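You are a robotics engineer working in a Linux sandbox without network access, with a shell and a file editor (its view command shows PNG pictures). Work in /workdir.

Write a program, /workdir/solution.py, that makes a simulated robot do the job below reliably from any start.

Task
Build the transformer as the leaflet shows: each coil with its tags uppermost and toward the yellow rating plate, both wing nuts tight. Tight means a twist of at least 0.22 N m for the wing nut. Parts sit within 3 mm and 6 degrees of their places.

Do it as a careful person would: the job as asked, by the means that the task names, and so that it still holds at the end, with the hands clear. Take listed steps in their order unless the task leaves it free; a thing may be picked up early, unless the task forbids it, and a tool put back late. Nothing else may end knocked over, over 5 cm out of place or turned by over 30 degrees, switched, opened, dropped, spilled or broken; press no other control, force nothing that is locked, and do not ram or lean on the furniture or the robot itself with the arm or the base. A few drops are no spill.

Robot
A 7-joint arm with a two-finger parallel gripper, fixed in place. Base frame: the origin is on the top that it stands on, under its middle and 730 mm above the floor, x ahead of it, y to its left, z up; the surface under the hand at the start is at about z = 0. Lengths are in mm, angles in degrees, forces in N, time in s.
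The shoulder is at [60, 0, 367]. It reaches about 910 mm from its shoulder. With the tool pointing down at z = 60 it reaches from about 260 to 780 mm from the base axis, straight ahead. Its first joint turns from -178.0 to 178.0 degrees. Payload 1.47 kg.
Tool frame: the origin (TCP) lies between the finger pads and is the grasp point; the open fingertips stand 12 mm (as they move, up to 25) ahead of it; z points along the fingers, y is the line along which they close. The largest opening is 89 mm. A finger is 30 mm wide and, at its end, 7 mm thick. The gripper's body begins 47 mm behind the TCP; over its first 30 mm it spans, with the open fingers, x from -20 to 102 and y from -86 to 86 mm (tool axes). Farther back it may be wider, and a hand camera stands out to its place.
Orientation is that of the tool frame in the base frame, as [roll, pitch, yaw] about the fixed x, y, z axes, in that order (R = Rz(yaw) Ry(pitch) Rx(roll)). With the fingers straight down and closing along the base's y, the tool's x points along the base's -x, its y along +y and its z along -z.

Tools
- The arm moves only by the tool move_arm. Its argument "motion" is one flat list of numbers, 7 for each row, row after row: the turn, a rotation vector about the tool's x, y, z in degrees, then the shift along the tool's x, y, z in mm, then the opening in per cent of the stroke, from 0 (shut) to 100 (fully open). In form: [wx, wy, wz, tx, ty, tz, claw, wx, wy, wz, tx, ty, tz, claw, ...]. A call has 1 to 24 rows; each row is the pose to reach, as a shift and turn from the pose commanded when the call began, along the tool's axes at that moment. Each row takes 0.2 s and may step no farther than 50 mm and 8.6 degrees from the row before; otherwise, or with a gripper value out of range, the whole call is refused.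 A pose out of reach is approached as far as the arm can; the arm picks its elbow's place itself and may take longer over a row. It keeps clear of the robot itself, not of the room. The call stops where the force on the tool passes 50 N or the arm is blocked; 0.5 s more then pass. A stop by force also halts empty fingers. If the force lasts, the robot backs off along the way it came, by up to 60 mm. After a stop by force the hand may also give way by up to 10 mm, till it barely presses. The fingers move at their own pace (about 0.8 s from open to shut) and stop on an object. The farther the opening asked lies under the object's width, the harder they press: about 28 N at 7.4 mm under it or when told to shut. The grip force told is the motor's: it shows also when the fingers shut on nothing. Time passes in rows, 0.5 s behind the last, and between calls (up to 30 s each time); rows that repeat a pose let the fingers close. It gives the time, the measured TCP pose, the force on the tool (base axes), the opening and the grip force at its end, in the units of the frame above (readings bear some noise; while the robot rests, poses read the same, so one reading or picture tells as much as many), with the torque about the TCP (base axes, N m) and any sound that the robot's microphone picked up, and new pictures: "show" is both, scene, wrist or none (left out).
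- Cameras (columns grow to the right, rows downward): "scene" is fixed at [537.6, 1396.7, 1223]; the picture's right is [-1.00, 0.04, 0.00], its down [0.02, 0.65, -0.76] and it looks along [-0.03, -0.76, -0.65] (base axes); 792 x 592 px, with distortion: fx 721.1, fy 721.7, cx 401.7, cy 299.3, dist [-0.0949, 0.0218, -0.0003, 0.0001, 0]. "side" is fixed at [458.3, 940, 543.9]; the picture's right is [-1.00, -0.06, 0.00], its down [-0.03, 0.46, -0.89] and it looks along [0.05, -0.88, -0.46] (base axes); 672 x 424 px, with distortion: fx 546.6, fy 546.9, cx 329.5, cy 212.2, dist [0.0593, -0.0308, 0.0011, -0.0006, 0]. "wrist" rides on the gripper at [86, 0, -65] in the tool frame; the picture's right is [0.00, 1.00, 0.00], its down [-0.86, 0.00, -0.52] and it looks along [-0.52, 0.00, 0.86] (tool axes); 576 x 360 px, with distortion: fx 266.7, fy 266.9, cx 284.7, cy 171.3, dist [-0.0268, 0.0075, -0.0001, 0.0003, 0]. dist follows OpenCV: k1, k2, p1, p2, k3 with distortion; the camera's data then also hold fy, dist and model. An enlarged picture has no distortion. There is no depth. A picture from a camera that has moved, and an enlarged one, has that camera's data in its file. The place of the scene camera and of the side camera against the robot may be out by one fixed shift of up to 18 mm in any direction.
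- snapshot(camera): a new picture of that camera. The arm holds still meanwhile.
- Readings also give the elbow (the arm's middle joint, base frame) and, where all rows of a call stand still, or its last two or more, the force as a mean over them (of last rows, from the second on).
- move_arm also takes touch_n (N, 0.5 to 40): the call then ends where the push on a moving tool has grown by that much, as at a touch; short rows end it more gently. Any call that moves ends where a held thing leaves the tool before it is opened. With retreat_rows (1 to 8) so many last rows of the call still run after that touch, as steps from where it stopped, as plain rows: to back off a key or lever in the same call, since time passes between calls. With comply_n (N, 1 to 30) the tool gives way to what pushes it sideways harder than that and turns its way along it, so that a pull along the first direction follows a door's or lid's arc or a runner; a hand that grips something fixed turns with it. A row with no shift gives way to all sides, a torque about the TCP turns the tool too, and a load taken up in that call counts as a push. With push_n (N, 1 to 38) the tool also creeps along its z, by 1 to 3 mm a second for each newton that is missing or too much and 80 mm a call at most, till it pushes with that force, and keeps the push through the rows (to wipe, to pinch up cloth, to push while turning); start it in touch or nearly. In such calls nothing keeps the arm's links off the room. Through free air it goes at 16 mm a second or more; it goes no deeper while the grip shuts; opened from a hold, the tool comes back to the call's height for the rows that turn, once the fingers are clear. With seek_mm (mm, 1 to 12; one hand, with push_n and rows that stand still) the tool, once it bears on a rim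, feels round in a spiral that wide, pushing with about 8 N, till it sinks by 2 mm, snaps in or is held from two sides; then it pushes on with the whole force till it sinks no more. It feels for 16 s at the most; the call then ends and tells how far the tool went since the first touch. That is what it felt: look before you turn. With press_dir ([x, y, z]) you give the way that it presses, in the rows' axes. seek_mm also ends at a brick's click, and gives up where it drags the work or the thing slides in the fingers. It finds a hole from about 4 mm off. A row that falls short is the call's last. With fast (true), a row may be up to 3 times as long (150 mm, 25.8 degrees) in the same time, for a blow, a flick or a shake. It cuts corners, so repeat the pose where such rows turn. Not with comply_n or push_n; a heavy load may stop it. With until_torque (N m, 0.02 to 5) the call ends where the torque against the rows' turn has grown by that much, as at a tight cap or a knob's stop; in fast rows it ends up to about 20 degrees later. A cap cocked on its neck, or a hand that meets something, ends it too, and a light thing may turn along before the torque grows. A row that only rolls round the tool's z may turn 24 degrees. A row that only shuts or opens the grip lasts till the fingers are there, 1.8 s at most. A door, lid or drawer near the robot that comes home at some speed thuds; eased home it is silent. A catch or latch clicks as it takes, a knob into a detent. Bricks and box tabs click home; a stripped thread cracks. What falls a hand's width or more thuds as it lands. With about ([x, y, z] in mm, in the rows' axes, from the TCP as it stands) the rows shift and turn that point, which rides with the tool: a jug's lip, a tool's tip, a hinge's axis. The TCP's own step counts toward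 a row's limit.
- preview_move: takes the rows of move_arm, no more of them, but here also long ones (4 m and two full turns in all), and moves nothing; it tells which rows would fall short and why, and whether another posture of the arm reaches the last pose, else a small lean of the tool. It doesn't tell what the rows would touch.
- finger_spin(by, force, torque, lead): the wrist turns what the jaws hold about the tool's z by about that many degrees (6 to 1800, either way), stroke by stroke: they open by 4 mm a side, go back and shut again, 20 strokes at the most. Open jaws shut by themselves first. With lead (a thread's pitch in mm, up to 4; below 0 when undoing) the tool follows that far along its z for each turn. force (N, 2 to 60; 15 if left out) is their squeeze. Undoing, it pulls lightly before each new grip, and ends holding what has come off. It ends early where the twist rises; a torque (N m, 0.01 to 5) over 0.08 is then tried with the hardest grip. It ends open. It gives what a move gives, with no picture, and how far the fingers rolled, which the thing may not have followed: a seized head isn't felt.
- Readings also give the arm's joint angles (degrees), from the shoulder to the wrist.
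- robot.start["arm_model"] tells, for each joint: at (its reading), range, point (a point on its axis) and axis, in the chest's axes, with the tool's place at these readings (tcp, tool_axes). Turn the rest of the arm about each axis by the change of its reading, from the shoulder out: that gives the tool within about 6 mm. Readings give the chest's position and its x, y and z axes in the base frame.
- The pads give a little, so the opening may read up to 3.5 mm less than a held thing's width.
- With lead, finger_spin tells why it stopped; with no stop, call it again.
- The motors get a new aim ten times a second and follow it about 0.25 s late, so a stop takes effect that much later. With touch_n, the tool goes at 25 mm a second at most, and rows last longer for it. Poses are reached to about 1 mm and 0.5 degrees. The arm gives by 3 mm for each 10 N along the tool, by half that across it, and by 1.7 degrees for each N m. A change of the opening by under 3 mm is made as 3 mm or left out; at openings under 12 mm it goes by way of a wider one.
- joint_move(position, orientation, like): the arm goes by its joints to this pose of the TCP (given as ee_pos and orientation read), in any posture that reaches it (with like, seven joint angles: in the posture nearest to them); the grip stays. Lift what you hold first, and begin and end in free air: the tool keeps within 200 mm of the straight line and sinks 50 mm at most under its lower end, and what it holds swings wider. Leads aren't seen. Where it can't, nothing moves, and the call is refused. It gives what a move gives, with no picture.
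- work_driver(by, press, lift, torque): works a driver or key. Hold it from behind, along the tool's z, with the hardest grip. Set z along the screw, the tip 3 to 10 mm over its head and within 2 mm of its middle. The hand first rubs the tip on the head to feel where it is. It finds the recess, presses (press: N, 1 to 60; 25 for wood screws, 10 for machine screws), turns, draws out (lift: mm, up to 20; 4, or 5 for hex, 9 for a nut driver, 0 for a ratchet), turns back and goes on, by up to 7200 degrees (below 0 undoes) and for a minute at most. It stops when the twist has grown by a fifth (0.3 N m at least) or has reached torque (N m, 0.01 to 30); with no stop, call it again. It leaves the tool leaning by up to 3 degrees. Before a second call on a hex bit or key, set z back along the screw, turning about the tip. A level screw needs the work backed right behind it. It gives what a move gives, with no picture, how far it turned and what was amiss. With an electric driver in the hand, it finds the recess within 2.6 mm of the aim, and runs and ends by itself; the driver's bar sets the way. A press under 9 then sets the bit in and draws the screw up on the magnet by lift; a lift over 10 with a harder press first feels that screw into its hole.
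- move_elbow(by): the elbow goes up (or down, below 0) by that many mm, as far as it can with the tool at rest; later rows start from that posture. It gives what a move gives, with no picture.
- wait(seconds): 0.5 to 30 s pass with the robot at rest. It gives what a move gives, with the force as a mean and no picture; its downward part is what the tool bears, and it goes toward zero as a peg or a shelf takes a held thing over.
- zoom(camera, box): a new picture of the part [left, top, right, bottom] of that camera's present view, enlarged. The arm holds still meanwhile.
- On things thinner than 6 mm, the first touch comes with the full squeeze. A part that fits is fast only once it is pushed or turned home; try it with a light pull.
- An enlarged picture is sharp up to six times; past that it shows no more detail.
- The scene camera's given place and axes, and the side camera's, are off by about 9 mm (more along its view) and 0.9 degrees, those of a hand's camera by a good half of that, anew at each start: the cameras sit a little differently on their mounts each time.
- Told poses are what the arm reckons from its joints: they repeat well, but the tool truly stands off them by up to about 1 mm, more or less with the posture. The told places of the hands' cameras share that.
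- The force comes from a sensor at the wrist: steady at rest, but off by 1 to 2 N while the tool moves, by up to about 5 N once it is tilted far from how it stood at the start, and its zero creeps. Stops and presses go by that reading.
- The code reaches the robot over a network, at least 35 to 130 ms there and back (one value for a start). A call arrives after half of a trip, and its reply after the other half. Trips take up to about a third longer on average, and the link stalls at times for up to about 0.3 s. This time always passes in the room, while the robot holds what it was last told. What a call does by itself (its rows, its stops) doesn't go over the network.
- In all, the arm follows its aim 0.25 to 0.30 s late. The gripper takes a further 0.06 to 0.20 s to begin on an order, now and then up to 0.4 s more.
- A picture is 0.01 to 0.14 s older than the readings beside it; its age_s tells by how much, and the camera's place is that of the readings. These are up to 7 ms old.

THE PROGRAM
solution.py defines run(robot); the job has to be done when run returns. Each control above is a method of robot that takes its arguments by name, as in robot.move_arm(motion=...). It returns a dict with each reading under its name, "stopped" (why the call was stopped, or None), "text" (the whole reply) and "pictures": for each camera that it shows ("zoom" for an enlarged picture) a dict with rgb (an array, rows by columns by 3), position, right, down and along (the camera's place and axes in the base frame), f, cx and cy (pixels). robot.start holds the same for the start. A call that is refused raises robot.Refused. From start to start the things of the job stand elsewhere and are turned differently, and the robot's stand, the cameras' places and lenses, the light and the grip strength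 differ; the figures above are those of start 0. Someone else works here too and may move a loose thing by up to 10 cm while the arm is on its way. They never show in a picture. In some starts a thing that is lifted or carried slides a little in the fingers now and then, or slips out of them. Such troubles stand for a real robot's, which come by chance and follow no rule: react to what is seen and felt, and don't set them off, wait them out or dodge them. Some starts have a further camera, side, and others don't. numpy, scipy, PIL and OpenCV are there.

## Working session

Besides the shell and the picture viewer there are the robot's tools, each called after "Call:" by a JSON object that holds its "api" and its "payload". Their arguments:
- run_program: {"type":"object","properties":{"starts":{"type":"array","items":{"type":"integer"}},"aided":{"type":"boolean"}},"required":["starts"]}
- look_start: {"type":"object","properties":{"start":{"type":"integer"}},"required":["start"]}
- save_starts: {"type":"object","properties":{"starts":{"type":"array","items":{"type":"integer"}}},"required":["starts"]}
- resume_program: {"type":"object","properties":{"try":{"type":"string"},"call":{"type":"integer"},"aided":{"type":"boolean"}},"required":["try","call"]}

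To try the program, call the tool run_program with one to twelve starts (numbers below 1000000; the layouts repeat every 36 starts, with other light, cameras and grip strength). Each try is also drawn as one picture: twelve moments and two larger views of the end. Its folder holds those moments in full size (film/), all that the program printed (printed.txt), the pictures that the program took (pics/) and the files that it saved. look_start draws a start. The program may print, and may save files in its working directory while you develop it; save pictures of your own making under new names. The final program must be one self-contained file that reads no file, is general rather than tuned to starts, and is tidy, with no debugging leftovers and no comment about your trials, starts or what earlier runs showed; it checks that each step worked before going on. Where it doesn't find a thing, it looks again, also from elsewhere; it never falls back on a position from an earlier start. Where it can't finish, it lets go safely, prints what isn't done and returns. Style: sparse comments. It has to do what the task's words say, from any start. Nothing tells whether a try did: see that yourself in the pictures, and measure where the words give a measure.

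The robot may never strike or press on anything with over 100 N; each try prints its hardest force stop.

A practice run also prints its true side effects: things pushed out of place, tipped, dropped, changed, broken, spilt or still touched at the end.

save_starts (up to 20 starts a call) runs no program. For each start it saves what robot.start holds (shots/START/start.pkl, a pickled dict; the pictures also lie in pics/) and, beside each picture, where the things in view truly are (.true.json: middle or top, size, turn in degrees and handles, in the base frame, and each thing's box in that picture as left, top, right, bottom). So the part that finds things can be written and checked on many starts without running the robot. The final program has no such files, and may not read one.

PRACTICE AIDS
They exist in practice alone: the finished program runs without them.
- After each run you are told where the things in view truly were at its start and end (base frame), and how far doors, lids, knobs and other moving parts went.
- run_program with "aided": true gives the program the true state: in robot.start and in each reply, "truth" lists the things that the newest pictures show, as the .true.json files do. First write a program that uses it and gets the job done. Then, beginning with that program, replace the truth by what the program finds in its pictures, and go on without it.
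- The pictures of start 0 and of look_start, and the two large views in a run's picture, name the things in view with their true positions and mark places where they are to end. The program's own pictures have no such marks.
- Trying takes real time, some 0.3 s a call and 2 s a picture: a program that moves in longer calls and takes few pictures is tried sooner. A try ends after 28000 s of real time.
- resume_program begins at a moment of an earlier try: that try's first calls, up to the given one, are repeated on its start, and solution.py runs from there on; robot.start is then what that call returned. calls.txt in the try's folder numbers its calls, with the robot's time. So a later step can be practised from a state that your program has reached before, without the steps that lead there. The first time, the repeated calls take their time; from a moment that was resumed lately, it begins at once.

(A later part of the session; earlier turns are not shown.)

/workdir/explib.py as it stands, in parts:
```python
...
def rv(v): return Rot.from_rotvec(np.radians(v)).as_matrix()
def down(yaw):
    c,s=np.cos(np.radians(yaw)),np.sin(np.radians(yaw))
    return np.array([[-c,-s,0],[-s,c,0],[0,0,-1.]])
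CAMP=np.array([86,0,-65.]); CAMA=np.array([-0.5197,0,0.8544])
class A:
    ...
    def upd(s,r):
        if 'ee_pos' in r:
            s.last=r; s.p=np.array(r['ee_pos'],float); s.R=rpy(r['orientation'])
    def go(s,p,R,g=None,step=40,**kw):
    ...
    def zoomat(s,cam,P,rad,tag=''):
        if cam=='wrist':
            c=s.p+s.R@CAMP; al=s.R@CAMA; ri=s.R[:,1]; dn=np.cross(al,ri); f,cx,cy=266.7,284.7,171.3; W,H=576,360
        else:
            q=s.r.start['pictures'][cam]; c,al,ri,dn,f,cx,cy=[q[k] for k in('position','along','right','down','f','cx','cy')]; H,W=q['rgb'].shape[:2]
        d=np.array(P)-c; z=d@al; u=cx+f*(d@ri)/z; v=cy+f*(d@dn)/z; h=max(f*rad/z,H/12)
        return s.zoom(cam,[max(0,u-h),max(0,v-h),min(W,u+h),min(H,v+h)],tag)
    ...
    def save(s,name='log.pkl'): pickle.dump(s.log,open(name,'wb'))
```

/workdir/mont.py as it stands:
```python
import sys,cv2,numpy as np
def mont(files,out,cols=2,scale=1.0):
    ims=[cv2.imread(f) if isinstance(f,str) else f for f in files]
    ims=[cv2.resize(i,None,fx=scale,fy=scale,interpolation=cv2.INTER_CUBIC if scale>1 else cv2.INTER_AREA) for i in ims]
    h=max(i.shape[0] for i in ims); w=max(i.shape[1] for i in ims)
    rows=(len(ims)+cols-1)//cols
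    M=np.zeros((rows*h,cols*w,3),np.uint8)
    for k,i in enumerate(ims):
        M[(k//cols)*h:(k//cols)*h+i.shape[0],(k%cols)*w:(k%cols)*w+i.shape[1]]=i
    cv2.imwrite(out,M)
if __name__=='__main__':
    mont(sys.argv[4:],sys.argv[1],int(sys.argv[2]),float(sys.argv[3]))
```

```bash
cd /workdir; cat > kin.py <<'E'
import numpy as np
from scipy.spatial.transform import Rotation as Rot
SHOULDER=np.array([60,0,367.])
UPPER=np.array([52.5,0,293.]); FORE=np.array([-77.5,0,342.5]); HAND=np.array([-76,0,246.9])
QLO=np.array([-175,-116,-175,-3,-175,-95,-175.]); QHI=np.array([175,118,175,181,175,178,175.])
def rot(axis,deg):
    a=np.radians(np.asarray(deg,float)); c,s=np.cos(a),np.sin(a)
    R=np.zeros(a.shape+(3,3)); i,j=(axis+1)%3,(axis+2)%3
    R[...,axis,axis]=1; R[...,i,i]=c; R[...,j,j]=c; R[...,i,j]=-s; R[...,j,i]=s
    return R
def fk(q):
    q=np.asarray(q,float)
    R3=rot(2,q[...,0])@rot(1,q[...,1])@rot(2,q[...,2]); elbow=SHOULDER+R3@UPPER
    R4=R3@rot(1,q[...,3]); wrist=elbow+R4@FORE
    R6=R4@rot(2,q[...,4])@rot(1,q[...,5])
    return wrist+R6@HAND,R6@rot(2,q[...,6]+180),elbow,wrist
def wrap(a): return (a+180)%360-180
def ik(p,R,step=3.0):
    q7=np.arange(-171,171.1,step)
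    R6=R@rot(2,-q7-180); d=p-R6@HAND-SHOULDER; L=np.linalg.norm(d,axis=1)
    a,b=np.linalg.norm(UPPER),np.linalg.norm(FORE)
    c=(L*L-a*a-b*b)/(2*a*b); ok=np.abs(c)<1
    q7,R6,d,L,c=q7[ok],R6[ok],d[ok],L[ok],c[ok]
    q4=np.degrees(np.arccos(c)+np.arctan2(UPPER[0],UPPER[2])-np.arctan2(FORE[0],FORE[2]))
    d4=rot(1,-q4)@UPPER+FORE
    d6=np.einsum('nji,nj->ni',R6,d)
    s5=-d6[:,1]/d4[:,0]; ok=np.abs(s5)<1
    q7,R6,q4,d4,d6,s5=q7[ok],R6[ok],q4[ok],d4[ok],d6[ok],s5[ok]
    out=[]
    for q5 in (np.degrees(np.arcsin(s5)),wrap(180-np.degrees(np.arcsin(s5)))):
        x5=d4[:,0]*np.cos(np.radians(q5))
        q6=wrap(np.degrees(np.arctan2(x5,d4[:,2])-np.arctan2(d6[:,0],d6[:,2])))
        R3=R6@rot(1,-q6)@rot(2,-q5)@rot(1,-q4)
        q2=np.degrees(np.arccos(np.clip(R3[:,2,2],-1,1)))
        q1=np.degrees(np.arctan2(R3[:,1,2],R3[:,0,2])); q3=np.degrees(np.arctan2(R3[:,2,1],-R3[:,2,0]))
        out+=[np.c_[q1,q2,q3,q4,q5,q6,q7],np.c_[wrap(q1+180),-q2,wrap(q3+180),q4,q5,q6,q7]]
    Q=np.concatenate(out)
    return Q[np.all((Q>QLO+3)&(Q<QHI-3),axis=1)]
if __name__=='__main__':
    import pickle,time
    np.set_printoptions(precision=1,suppress=True,linewidth=150)
    for s in (0,1,3,12,17,28):
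        d=pickle.load(open(f'shots/{s}/start.pkl','rb')); m=d['arm_model']
        p,R,e,w=fk(m['at'])
        t=time.time();Q=ik(p,R);t=time.time()-t
        print(p-d['ee_pos'],Rot.from_matrix(R.T@Rot.from_euler('xyz',d['orientation'],degrees=True).as_matrix()).as_rotvec(degrees=True),len(Q),np.abs(fk(Q)[0]-p).max(),Q[np.argmin(np.abs(Q-m['at']).max(1))],m['at'],t)
    from explib import down
    for P in ([450,0,100],[700,0,30],[250,0,30]):
      for yaw in (0,10,20,45,90,180):
        Q=ik(np.array(P,float),down(yaw)); e=fk(Q)[2]; k=np.argsort(-e[:,2])[:2]; print(P,yaw,len(Q),Q[k[0]],Q[k[1]],e[k[0]])
E
python3 kin.py
```

```text
[-0.1  0.  -0.2] [0. 0. 0.] 133 8.242295734817162e-13 [  76.8  -38.4  -72.8  132.9  -40.3   66.4 -153. ] [77.57, -39.89, -73.08, 132.74, -41.62, 67.4, -151.99] 0.001329183578491211
[-0.  -0.1 -0.1] [-0.  0. -0.] 158 4.263256414560601e-13 [  75.6  -43.7  -44.8  134.4  -29.5   80.9 -135. ] [74.45, -42.98, -44.15, 134.51, -28.68, 80.42, -135.77] 0.003962516784667969
[-0.1 -0.  -0.3] [-0.  0.  0.] 134 5.968558980384842e-13 [-90.5  -7.6  10.7 134.4   1.8  53.   99. ] [-83.5, -7.53, 3.83, 134.43, 0.63, 52.97, 99.9] 0.002790689468383789
[-0.1 -0.  -0.3] [-0.1  0.   0. ] 111 1.1937117960769683e-12 [-79.5   4.1  -4.4 111.8   0.4  64.1  96. ] [-80.84, 4.12, -3.03, 111.79, 0.26, 64.14, 96.08] 0.002817392349243164
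[-0.2  0.  -0.1] [-0. -0. -0.] 113 2.2737367544323206e-12 [  35.9    1.9   11.7  125.7   -0.5   52.5 -132. ] [41.19, 1.87, 6.38, 125.66, -0.26, 52.5, -132.17] 0.0009491443634033203
[-0.1  0.1 -0.3] [ 0.  0. -0.] 128 5.115907697472721e-13 [  77.7  -42.   -65.5  123.   -38.1   80.1 -153. ] [76.94, -40.9, -65.28, 123.15, -37.23, 79.37, -153.75] 0.0009133815765380859
[450, 0, 100] 0 138 [ -20.    14.4   18.1  145.4  -12.3   21.3 -171. ] [ 20.   14.4 -18.1 145.4  12.3  21.3 171. ] [179.6 -26.2 638.3]
[450, 0, 100] 10 140 [ -2.3  13.6   2.1 145.6  -1.4  20.8 171. ] [  4.5  13.6  -4.1 145.6   2.7  20.8 168. ] [179.8  -2.9 639.5]
[450, 0, 100] 20 140 [  2.3  13.6  -2.1 145.6   1.4  20.8 159. ] [ -4.5  13.6   4.1 145.6  -2.7  20.8 162. ] [179.8   2.9 639.5]
[450, 0, 100] 45 133 [  0.   13.6  -0.  145.6   0.   20.8 135. ] [  6.8  13.7  -6.2 145.6   4.1  20.9 132. ] [179.8   0.  639.5]
[450, 0, 100] 90 145 [  0.   13.6  -0.  145.6   0.   20.8  90. ] [  6.8  13.7  -6.2 145.6   4.1  20.9  87. ] [179.8   0.  639.5]
[450, 0, 100] 180 145 [  0.   13.6  -0.  145.6   0.   20.8   0. ] [  6.8  13.7  -6.2 145.6   4.1  20.9  -3. ] [179.8   0.  639.5]
[700, 0, 30] 0 36 [  -9.8   59.    13.1   79.4  -16.3   43.5 -171. ] [  9.8  59.  -13.1  79.4  16.3  43.5 171. ] [335.4 -35.7 474.2]
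[700, 0, 30] 10 36 [ -1.1  57.9   1.4  79.8  -1.8  42.3 171. ] [  2.2  58.   -2.9  79.7   3.6  42.4 168. ] [336.2  -3.9 478. ]
[700, 0, 30] 20 34 [  1.1  57.9  -1.4  79.8   1.8  42.3 159. ] [ -2.2  58.    2.9  79.7  -3.6  42.4 162. ] [336.2   3.9 478. ]
[700, 0, 30] 45 41 [  0.   57.9  -0.   79.8   0.   42.3 135. ] [  3.3  58.   -4.3  79.7   5.4  42.4 132. ] [336.2   0.  478.1]
[700, 0, 30] 90 41 [ 0.  57.9 -0.  79.8  0.  42.3 90. ] [ 3.3 58.  -4.3 79.7  5.4 42.4 87. ] [336.2   0.  478.1]
[700, 0, 30] 180 41 [ 0.  57.9 -0.  79.8  0.  42.3  0. ] [-3.3 58.   4.3 79.7 -5.4 42.4  3. ] [336.2   0.  478.1]
[250, 0, 30] 0 246 [  15.5   20.7  -22.2  177.9  -24.6  -18.7 -162. ] [-164.5  -20.7  157.8  177.9  -24.6  -18.7 -162. ] [209.   20.6 623.9]
[250, 0, 30] 10 244 [-14.7  20.5  21.1 178.   23.3 -18.7 153. ] [ 165.3  -20.5 -158.9  178.    23.3  -18.7  153. ] [208.6 -19.4 624.2]
[250, 0, 30] 20 236 [-16.2  20.9  23.3 177.8  25.9 -18.8 141. ] [ 163.8  -20.9 -156.7  177.8   25.9  -18.8  141. ] [209.4 -21.9 623.6]
[250, 0, 30] 45 226 [-15.5  20.7  22.2 177.9  24.6 -18.7 117. ] [ 15.5  20.7 -22.2 177.9 -24.6 -18.7 153. ] [209.  -20.6 623.9]
[250, 0, 30] 90 230 [-15.5  20.7  22.2 177.9  24.6 -18.7  72. ] [ 15.5  20.7 -22.2 177.9 -24.6 -18.7 108. ] [209.  -20.6 623.9]
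[250, 0, 30] 180 246 [-15.5  20.7  22.2 177.9  24.6 -18.7 -18. ] [ 15.5  20.7 -22.2 177.9 -24.6 -18.7  18. ] [209.  -20.6 623.9]
```

```bash
cd /workdir; cat > explib2.py <<'E'
def jm(a,p,R):
    Q=ik(np.array(p,float),R)
    if not len(Q): return False
    q0=np.array(a.last['joint angles']); e=fk(Q)[2]
    cost=-e[:,2]+0.3*np.abs(Q-q0).sum(1)+1000*(np.abs(Q[:,2])>100)
    q=Q[np.argmin(cost)]
    try: r=a.r.joint_move(position=[float(x) for x in p],orientation=[float(x) for x in Rot.from_matrix(R).as_euler('xyz',degrees=True)],like=[float(x) for x in q])
    except a.r.Refused as e:
        print('refused',e); return False
    t0=a.last['time_s']; a.upd(r); a.cp,a.cR=np.array(p,float),R.copy()
    print('jm',np.round(p),np.round(a.p-p,2),round(np.degrees(Rot.from_matrix(R.T@a.R).magnitude()),2),np.round(q),r['joint angles'],r['stopped'],round(r['time_s']-t0,1))
    return True
def jview(a,P,yaw,elev,dist):
    R=down(yaw)@rv([0,elev-58.69,0]); c=np.array(P)-dist*(R@CAMA); p=c-R@CAMP
    if p[2]<60: print('low'); return False
    if not len(ik(p,R)): print('noik'); return False
    if np.linalg.norm(p-a.p)>120 or np.degrees(Rot.from_matrix(R.T@a.R).magnitude())>50:
        a.go(a.cp+[0,0,max(0,230-a.cp[2])],a.cR)
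        if not jm(a,p+[0,0,max(0,230-p[2])],R) and not jm(a,p+[0,0,60],R): return False
        a.go(p,R); return True
    return jm(a,p,R)
E
(sed '/__main__/,$d' kin.py; cat explib.py explib2.py) > base.py; cp base.py solution.py; cat >> solution.py <<'E'
def run(robot):
    a=A(robot)
    a.go([430,0,350],down(0))
    T=robot.start['truth']
    for name,P,rad,views in [('nut',[787,295,8],25,[(20,75,160),(20,50,180),(-40,55,180),(60,55,180),(100,60,180),(-80,65,170)]),
            ('yoke',[735,151,16],60,[(20,80,200),(50,55,200),(-40,60,200)]),
            ('green',[617,178,21],42,[(-54,89,190),(-54,45,210),(36,45,210),(-10,50,200),(126,55,200)]),
            ('yellow',[685,393,19],42,[(-82,70,190),(-82,45,210),(8,45,210)]),
            ('collar',[590,251,19],38,[(45,89,190),(45,45,210),(0,45,210)]),
            ('strap',[222,-205,20],62,[(-133,89,250),(-133,55,250),(137,70,250)]),
            ('nutup',[193,-265,11],25,[(-160,89,200),(-160,50,200),(110,55,200),(155,55,200),(-70,70,220)])]:
        for v in views:
            if jview(a,P,*v): a.zoomat('wrist',P,rad,name)
    print(a.last['text'])
    a.save()
E
```

```text
(no output)
```

Call:
{"api": "run_program", "payload": {"starts": [0], "aided": true}}

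```text
start 0: the program ran to its end; ended at 111 s after 63 calls; force stops 0; side effects: none; picture: runs/006_start0/film.png
truly, at the start (base frame, mm): fibre collar middle [534.0, 195.0, 19.0], turned -135.0 degrees; fibre collar middle [590.0, 251.0, 19.0], turned -135.0 degrees; yellow coil middle [685.0, 393.0, 19.0], turned -172.0 degrees; green coil middle [617.0, 178.0, 21.0], turned -144.0 degrees; fibre collar middle [277.0, -23.0, 19.0], turned -133.0 degrees; fibre collar middle [222.0, -81.0, 19.0], turned -133.0 degrees; yellow coil middle [377.0, -113.0, 24.0], turned -167.0 degrees; green coil middle [295.0, -150.0, 21.0], turned -133.0 degrees; laminated yoke middle [735.0, 151.0, 16.0], turned 48.0 degrees; clamp strap middle [222.0, -205.0, 20.0], turned -43.0 degrees; wing nut middle [787.0, 295.0, 8.0], turned 141.0 degrees; wing nut middle [193.0, -265.0, 11.0], turned -160.0 degrees; transformer core middle [445.0, 50.0, 70.0], turned -135.0 degrees; transformer leaflet middle [565.0, -187.0, 133.0], turned -132.0 degrees; yoke board middle [252.0, -116.0, 10.0], turned -133.0 degrees; coil board middle [626.0, 223.0, 10.0], turned -135.0 degrees
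truly, at the end (base frame, mm): fibre collar middle [534.0, 195.0, 19.0], turned -135.0 degrees; fibre collar middle [590.0, 251.0, 19.0], turned -135.0 degrees; yellow coil middle [685.0, 393.0, 19.0], turned -172.0 degrees; green coil middle [617.0, 178.0, 21.0], turned -144.0 degrees; fibre collar middle [277.0, -23.0, 19.0], turned -133.0 degrees; fibre collar middle [222.0, -81.0, 19.0], turned -133.0 degrees; yellow coil middle [377.0, -113.0, 24.0], turned -167.0 degrees; green coil middle [295.0, -150.0, 21.0], turned -133.0 degrees; laminated yoke middle [735.0, 151.0, 16.0], turned 48.0 degrees; clamp strap middle [222.0, -205.0, 20.0], turned -43.0 degrees; wing nut middle [787.0, 295.0, 8.0], turned 141.0 degrees; wing nut middle [193.0, -265.0, 11.0], turned -160.0 degrees; yoke board middle [252.0, -116.0, 10.0], turned -133.0 degrees; transformer leaflet middle [565.0, -187.0, 133.0], turned -132.0 degrees; transformer core middle [445.0, 50.0, 70.0], turned -135.0 degrees
0, -15.4, 153.2, 22.5, 63.9, -137.2] None 2.5
go [ 196.7 -232.1  170.5] err [ 0.18 -0.19 -0.36] 0.28 None [-60.2, -7.7, -16.9, 155.4, 28.4, 53.6, -145.0] 88.8 81.9
jm [ 258. -166.  165.] [-0.32  0.55 -0.57] 0.25 [-55. -25.  21. 170.   9.  34. -90.] [-54.5, -24.5, 20.6, 170.2, 8.4, 33.8, -89.5] None 2.0
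go [ 258.4 -165.9  230. ] err [-0.02  0.35 -0.3 ] 0.1 None [-52.3, -37.3, 16.5, 165.5, 8.0, 51.2, -91.1] 88.8 85.1
jm [ 232. -214.  230.] [ 0.11  0.3  -0.5 ] 0.24 [-56. -43.   5. 172.   8.  39. -15.] [-55.2, -42.5, 4.0, 172.6, 7.0, 38.9, -13.9] None 2.3
go [ 232.2 -214.5  174.3] err [ 0.21  0.2  -0.33] 0.15 None [-53.7, -29.0, 3.4, 176.4, 8.3, 21.7, -15.0] 88.8 88.5
go [ 232.2 -214.5  230. ] err [-0.19  0.5  -0.7 ] 0.13 None [-54.8, -42.7, 3.5, 172.7, 6.4, 38.8, -13.6] 88.8 89.6
jm [ 157. -278.  230.] [ 0.26 -0.22 -0.6 ] 0.1 [ -62.  -21.  -28.  155.   24.   55. -123.] [-59.2, -21.2, -30.3, 155.4, 22.7, 54.7, -122.2] None 2.9
go [ 157.3 -278.   111.5] err [ 0.16  0.38 -0.66] 0.1 None [-49.8, 6.6, -35.3, 154.8, 53.3, 42.7, -152.5] 88.8 93.8
jm [ 225. -253.  113.] [ 0.2  -0.04  0.05] 0.11 [ 40.  12. -87. 161.  11.  22. -78.] [39.1, 11.6, -86.9, 160.9, 9.2, 22.1, -76.7] None 2.7
go [ 224.7 -253.5  230. ] err [ 0.8   0.16 -0.2 ] 0.1 None [76.7, 35.9, -127.3, 155.3, 24.5, 53.1, -92.7] 88.8 98.0
jm [ 201. -288.  230.] [ 0.15 -0.07 -0.1 ] 0.21 [-36. -20. -28. 151. -11.  51.  15.] [-36.7, -20.1, -27.5, 151.5, -11.2, 50.5, 14.9] None 4.0
go [ 201.5 -288.2  115.5] err [ 0.55  0.33 -0.51] 0.15 None [-31.9, 3.0, -31.2, 156.2, 4.9, 25.1, 2.4] 88.8 103.2
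jm [ 215. -275.  116.] [-0.1   0.35 -0.61] 0.22 [-11.   2. -48. 158.  -1.  24. -33.] [-12.7, 2.1, -46.6, 157.9, -0.8, 23.7, -33.6] None 1.6
go [ 215.4 -275.4  230. ] err [ 0.1  -0.15 -0.1 ] 0.32 None [-19.2, -25.2, -40.5, 152.4, -22.5, 52.6, -16.7] 88.8 106.1
jm [ 192. -262.  230.] [ 0.75 -0.15 -0.8 ] 0.13 [ -25.  -22.  -39.  150.  -14.   60. -162.] [-23.4, -22.3, -40.1, 149.7, -14.0, 60.0, -161.6] None 3.7
go [ 191.7 -261.6  137.1] err [-0.35  0.35 -1.04] 0.31 None [-16.9, -3.2, -47.7, 154.8, -1.9, 38.9, -172.6] 88.8 111.0
time_s: 111.0
ee_pos: [191.4, -261.2, 136.1]
orientation: [180.0, -11.6, 109.9]
force: [0.2, 0.3, -0.1]
moment: [-0.03, 0.04, 0.02]
width: 88.8
grasp_force: 0.0
joint angles: [-16.9, -3.2, -47.7, 154.8, -1.9, 38.9, -172.6]
elbow: [67.0, -43.1, 661.9]
joints allow a turn about the tool's z of: [350.0, 0.0]
chest position: [0.0, -0.0, 367.1]
chest axes: [[1.0, 0.0, 0.0], [0.0, 1.0, 0.0], [0.0, 0.0, 1.0]]
```

```bash
cd /workdir; R=runs/006_start0; grep -v '^go' $R/printed.txt | head -24 | cut -c1-170; python3 - <<'E'
import pickle,cv2
from mont import mont
L=pickle.load(open('runs/006_start0/log.pkl','rb'))
print([(i,l['tag']) for i,l in enumerate(L)])
im=lambda i:L[i]['pic']['rgb'][::-1,::-1,::-1].copy()
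mont([im(i)[:,90:486] for i,l in enumerate(L) if l['tag'].startswith('nut')],'v/a.png',4)
mont([im(i)[:,90:486] for i,l in enumerate(L) if not l['tag'].startswith('nut')],'v/b.png',4)
E
```

```text
noik
noik
noik
noik
noik
noik
noik
jm [719. 132. 230.] [ 0.59 -0.17  0.  ] 0.31 [ 18.  44. -11.  71.  12.  63. 135.] [18.6, 44.2, -12.4, 70.6, 12.2, 63.4, 134.4] None 6.3
jm [723. 161. 230.] [-0.02 -0.37  0.5 ] 0.13 [  21.   52.  -14.   57.   13.   73. -132.] [20.5, 51.5, -13.7, 57.2, 12.2, 73.4, -131.9] None 6.8
jm [639. 147. 111.] [-0.61  0.44 -0.46] 0.38 [   6.   53.   -2.   75.   29.   71. -135.] [5.6, 53.4, -0.6, 74.4, 27.4, 71.4, -134.4] None 2.0
jm [588. 218. 127.] [-0.37  0.3  -0.1 ] 0.13 [ 27.  34.  -1. 106. -20.  39. -84.] [26.9, 33.9, -0.9, 106.1, -20.6, 39.4, -84.0] None 1.9
jm [577. 149. 230.] [-0.4   0.43 -0.5 ] 0.23 [ 21.  12.  -6. 123.  12.  33. 150.] [22.9, 12.4, -8.1, 122.8, 11.9, 32.8, 149.7] None 5.5
jm [584. 184. 123.] [-0.18 -0.06 -0.05] 0.23 [  23.   30.   -3.  116.   -6.   27. -144.] [21.8, 29.4, -1.7, 116.3, -7.7, 26.8, -143.1] None 6.5
jm [632. 158. 230.] [-0.13 -0.2   0.1 ] 0.15 [15. 30. -1. 92.  4. 59. 66.] [15.1, 29.9, -1.0, 92.1, 4.5, 59.5, 65.8] None 4.9
jm [686. 386. 177.] [ 0.38 -0.37  0.06] 0.23 [ 28.  68.   3.  38.   9.  71. -72.] [26.6, 67.5, 5.2, 38.1, 6.2, 70.5, -71.5] None 3.5
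noik
jm [636. 386. 230.] [-0.32 -0.1   0.2 ] 0.29 [  30.   41.    8.   79.  -15.   49. -144.] [28.7, 40.9, 9.5, 78.8, -16.6, 49.4, -143.3] None 3.1
noik
jm [555. 216. 230.] [0.14 0.04 0.9 ] 0.2 [ 21.  13.   1. 122.   9.  33. 150.] [22.8, 12.6, -0.4, 122.3, 9.8, 32.9, 149.9] None 6.6
jm [540. 251. 125.] [-0.34  0.3   0.6 ] 0.31 [  25.   26.    3.  123.  -23.   20. -132.] [22.5, 26.5, 5.4, 122.2, -24.7, 21.1, -130.8] None 6.3
jm [ 197. -232.  230.] [-0.42  0.21 -0.5 ] 0.28 [ -66.  -18.  -13.  153.   23.   64. -138.] [-62.9, -18.0, -15.4, 153.2, 22.5, 63.9, -137.2] None 2.5
jm [ 258. -166.  165.] [-0.32  0.55 -0.57] 0.25 [-55. -25.  21. 170.   9.  34. -90.] [-54.5, -24.5, 20.6, 170.2, 8.4, 33.8, -89.5] None 2.0
jm [ 232. -214.  230.] [ 0.11  0.3  -0.5 ] 0.24 [-56. -43.   5. 172.   8.  39. -15.] [-55.2, -42.5, 4.0, 172.6, 7.0, 38.9, -13.9] None 2.3
jm [ 157. -278.  230.] [ 0.26 -0.22 -0.6 ] 0.1 [ -62.  -21.  -28.  155.   24.   55. -123.] [-59.2, -21.2, -30.3, 155.4, 22.7, 54.7, -122.2] None 2.9
[(0, 'yoke'), (1, 'yoke'), (2, 'green'), (3, 'green'), (4, 'green'), (5, 'green'), (6, 'green'), (7, 'yellow'), (8, 'yellow'), (9, 'collar'), (10, 'collar'), (11, 'strap'), (12, 'strap'), (13, 'strap'), (14, 'nutup'), (15, 'nutup'), (16, 'nutup'), (17, 'nutup'), (18, 'nutup')]
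```

View /workdir/v/a.png

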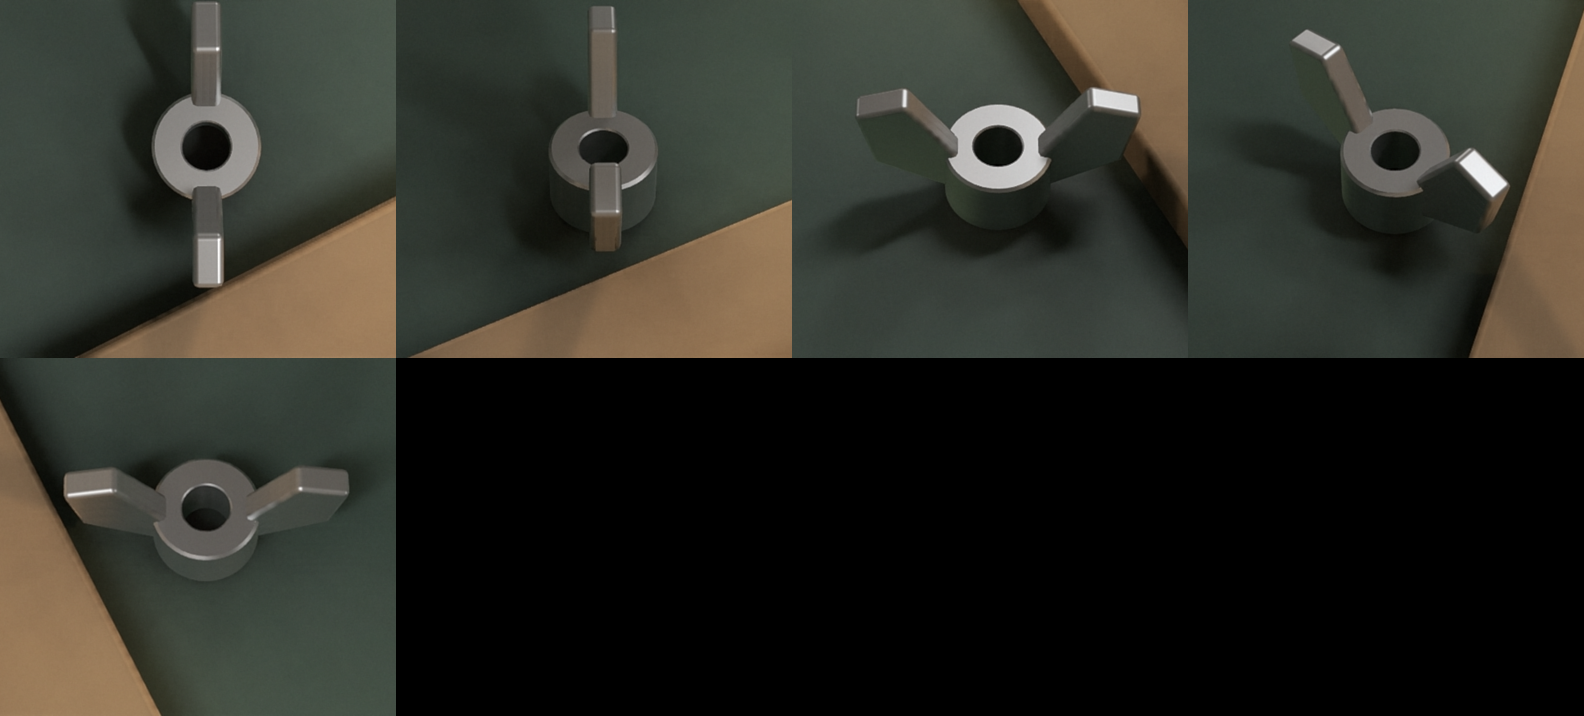

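View /workdir/v/b.png

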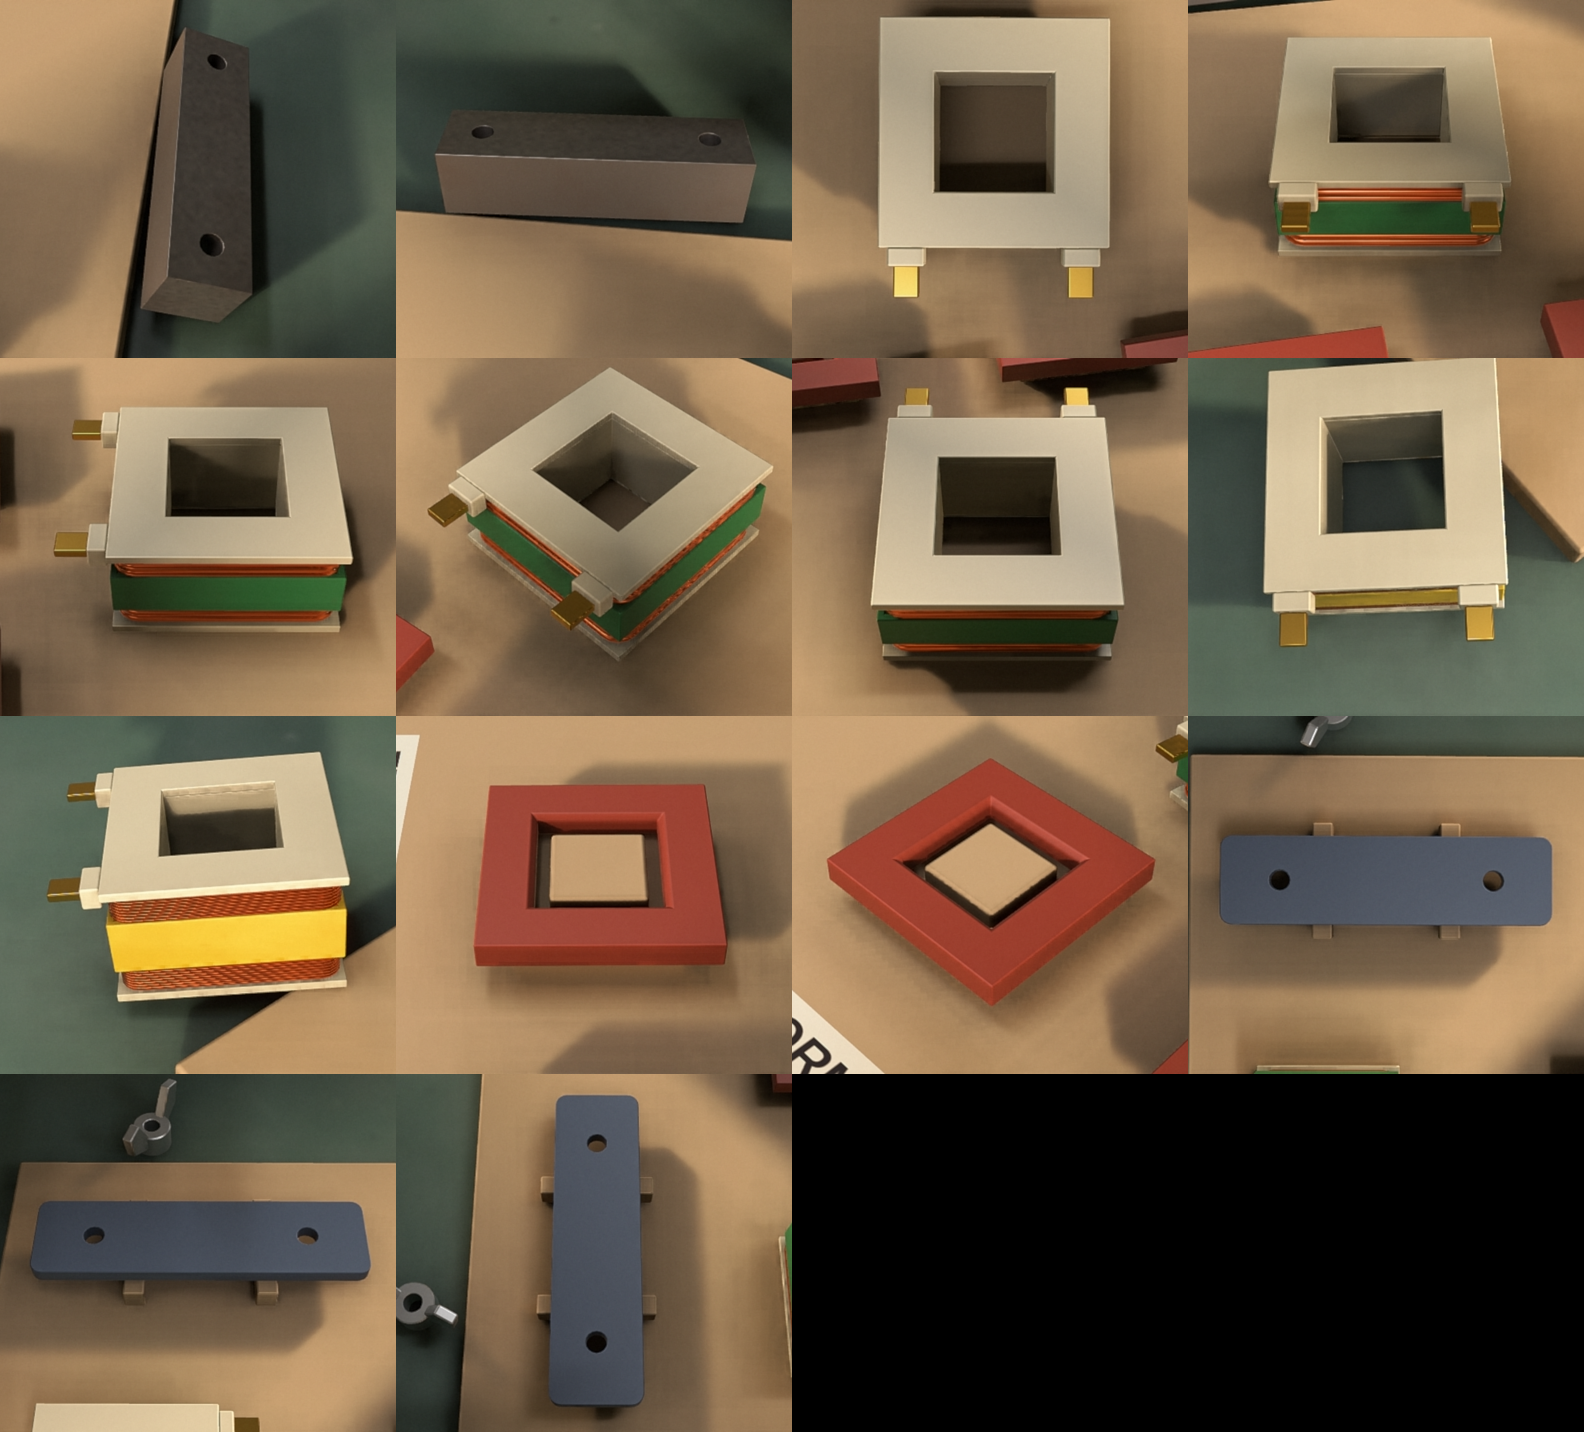

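```bash
cd /workdir
python3 - <<'E'
import pickle,numpy as np
from scipy.spatial.transform import Rotation as Rot
np.set_printoptions(precision=4,suppress=True,linewidth=150)
for s in range(0,8):
    d=pickle.load(open(f'shots/{s}/start.pkl','rb')); c=d['pictures']['wrist']; R=Rot.from_euler('xyz',d['orientation'],degrees=True).as_matrix()
    print(R.T@(c['position']-d['ee_pos']),R.T@c['right'],R.T@c['along'])
for run in ('005','006'):
  L=pickle.load(open(f'runs/{run}_start0/log.pkl','rb'))
  X=np.array([np.r_[l['R'].T@(l['pic']['position']-l['p']),l['R'].T@l['pic']['right'],l['R'].T@l['pic']['along']] for l in L if l['cam']=='wrist'])
  print(X.mean(0),X.std(0))
E
```

```text
[ 87.    0.1 -63.9] [-0.0004  1.     -0.0014] [-0.5197  0.0009  0.8544]
[ 86.1     -0.5766 -64.0024] [-0.0011  1.      0.0016] [-0.5175 -0.0019  0.8557]
[ 86.4  -0.5 -64.2] [0.0015 1.     0.0006] [-0.5163  0.0002  0.8564]
[ 86.1     -0.1121 -64.1999] [-0.0003  1.      0.0005] [-0.5174 -0.0006  0.8557]
[ 86.599    0.6511 -64.5   ] [-0.0002  1.     -0.0009] [-0.5178  0.0006  0.8555]
[ 86.6   0.3 -64.5] [-0.0002  1.     -0.0001] [-0.5178  0.      0.8555]
[ 86.3   0.3 -64.3] [ 0.001  1.    -0.002] [-0.5168  0.0023  0.856 ]
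[ 85.4011  -0.5509 -62.2   ] [-0.0006  1.     -0.0012] [-0.518   0.0006  0.8554]
[ 86.4672   0.2463 -64.4077  -0.0006   1.       0.0002  -0.5185  -0.0005   0.855 ] [0.373  0.2906 0.3503 0.0009 0.     0.0018 0.0011 0.0017 0.0007]
[ 86.3672  -0.0067 -64.2689  -0.0004   1.      -0.0003  -0.5173   0.0001   0.8558] [0.4193 0.4065 0.2547 0.0006 0.     0.0018 0.0016 0.0017 0.0009]
```

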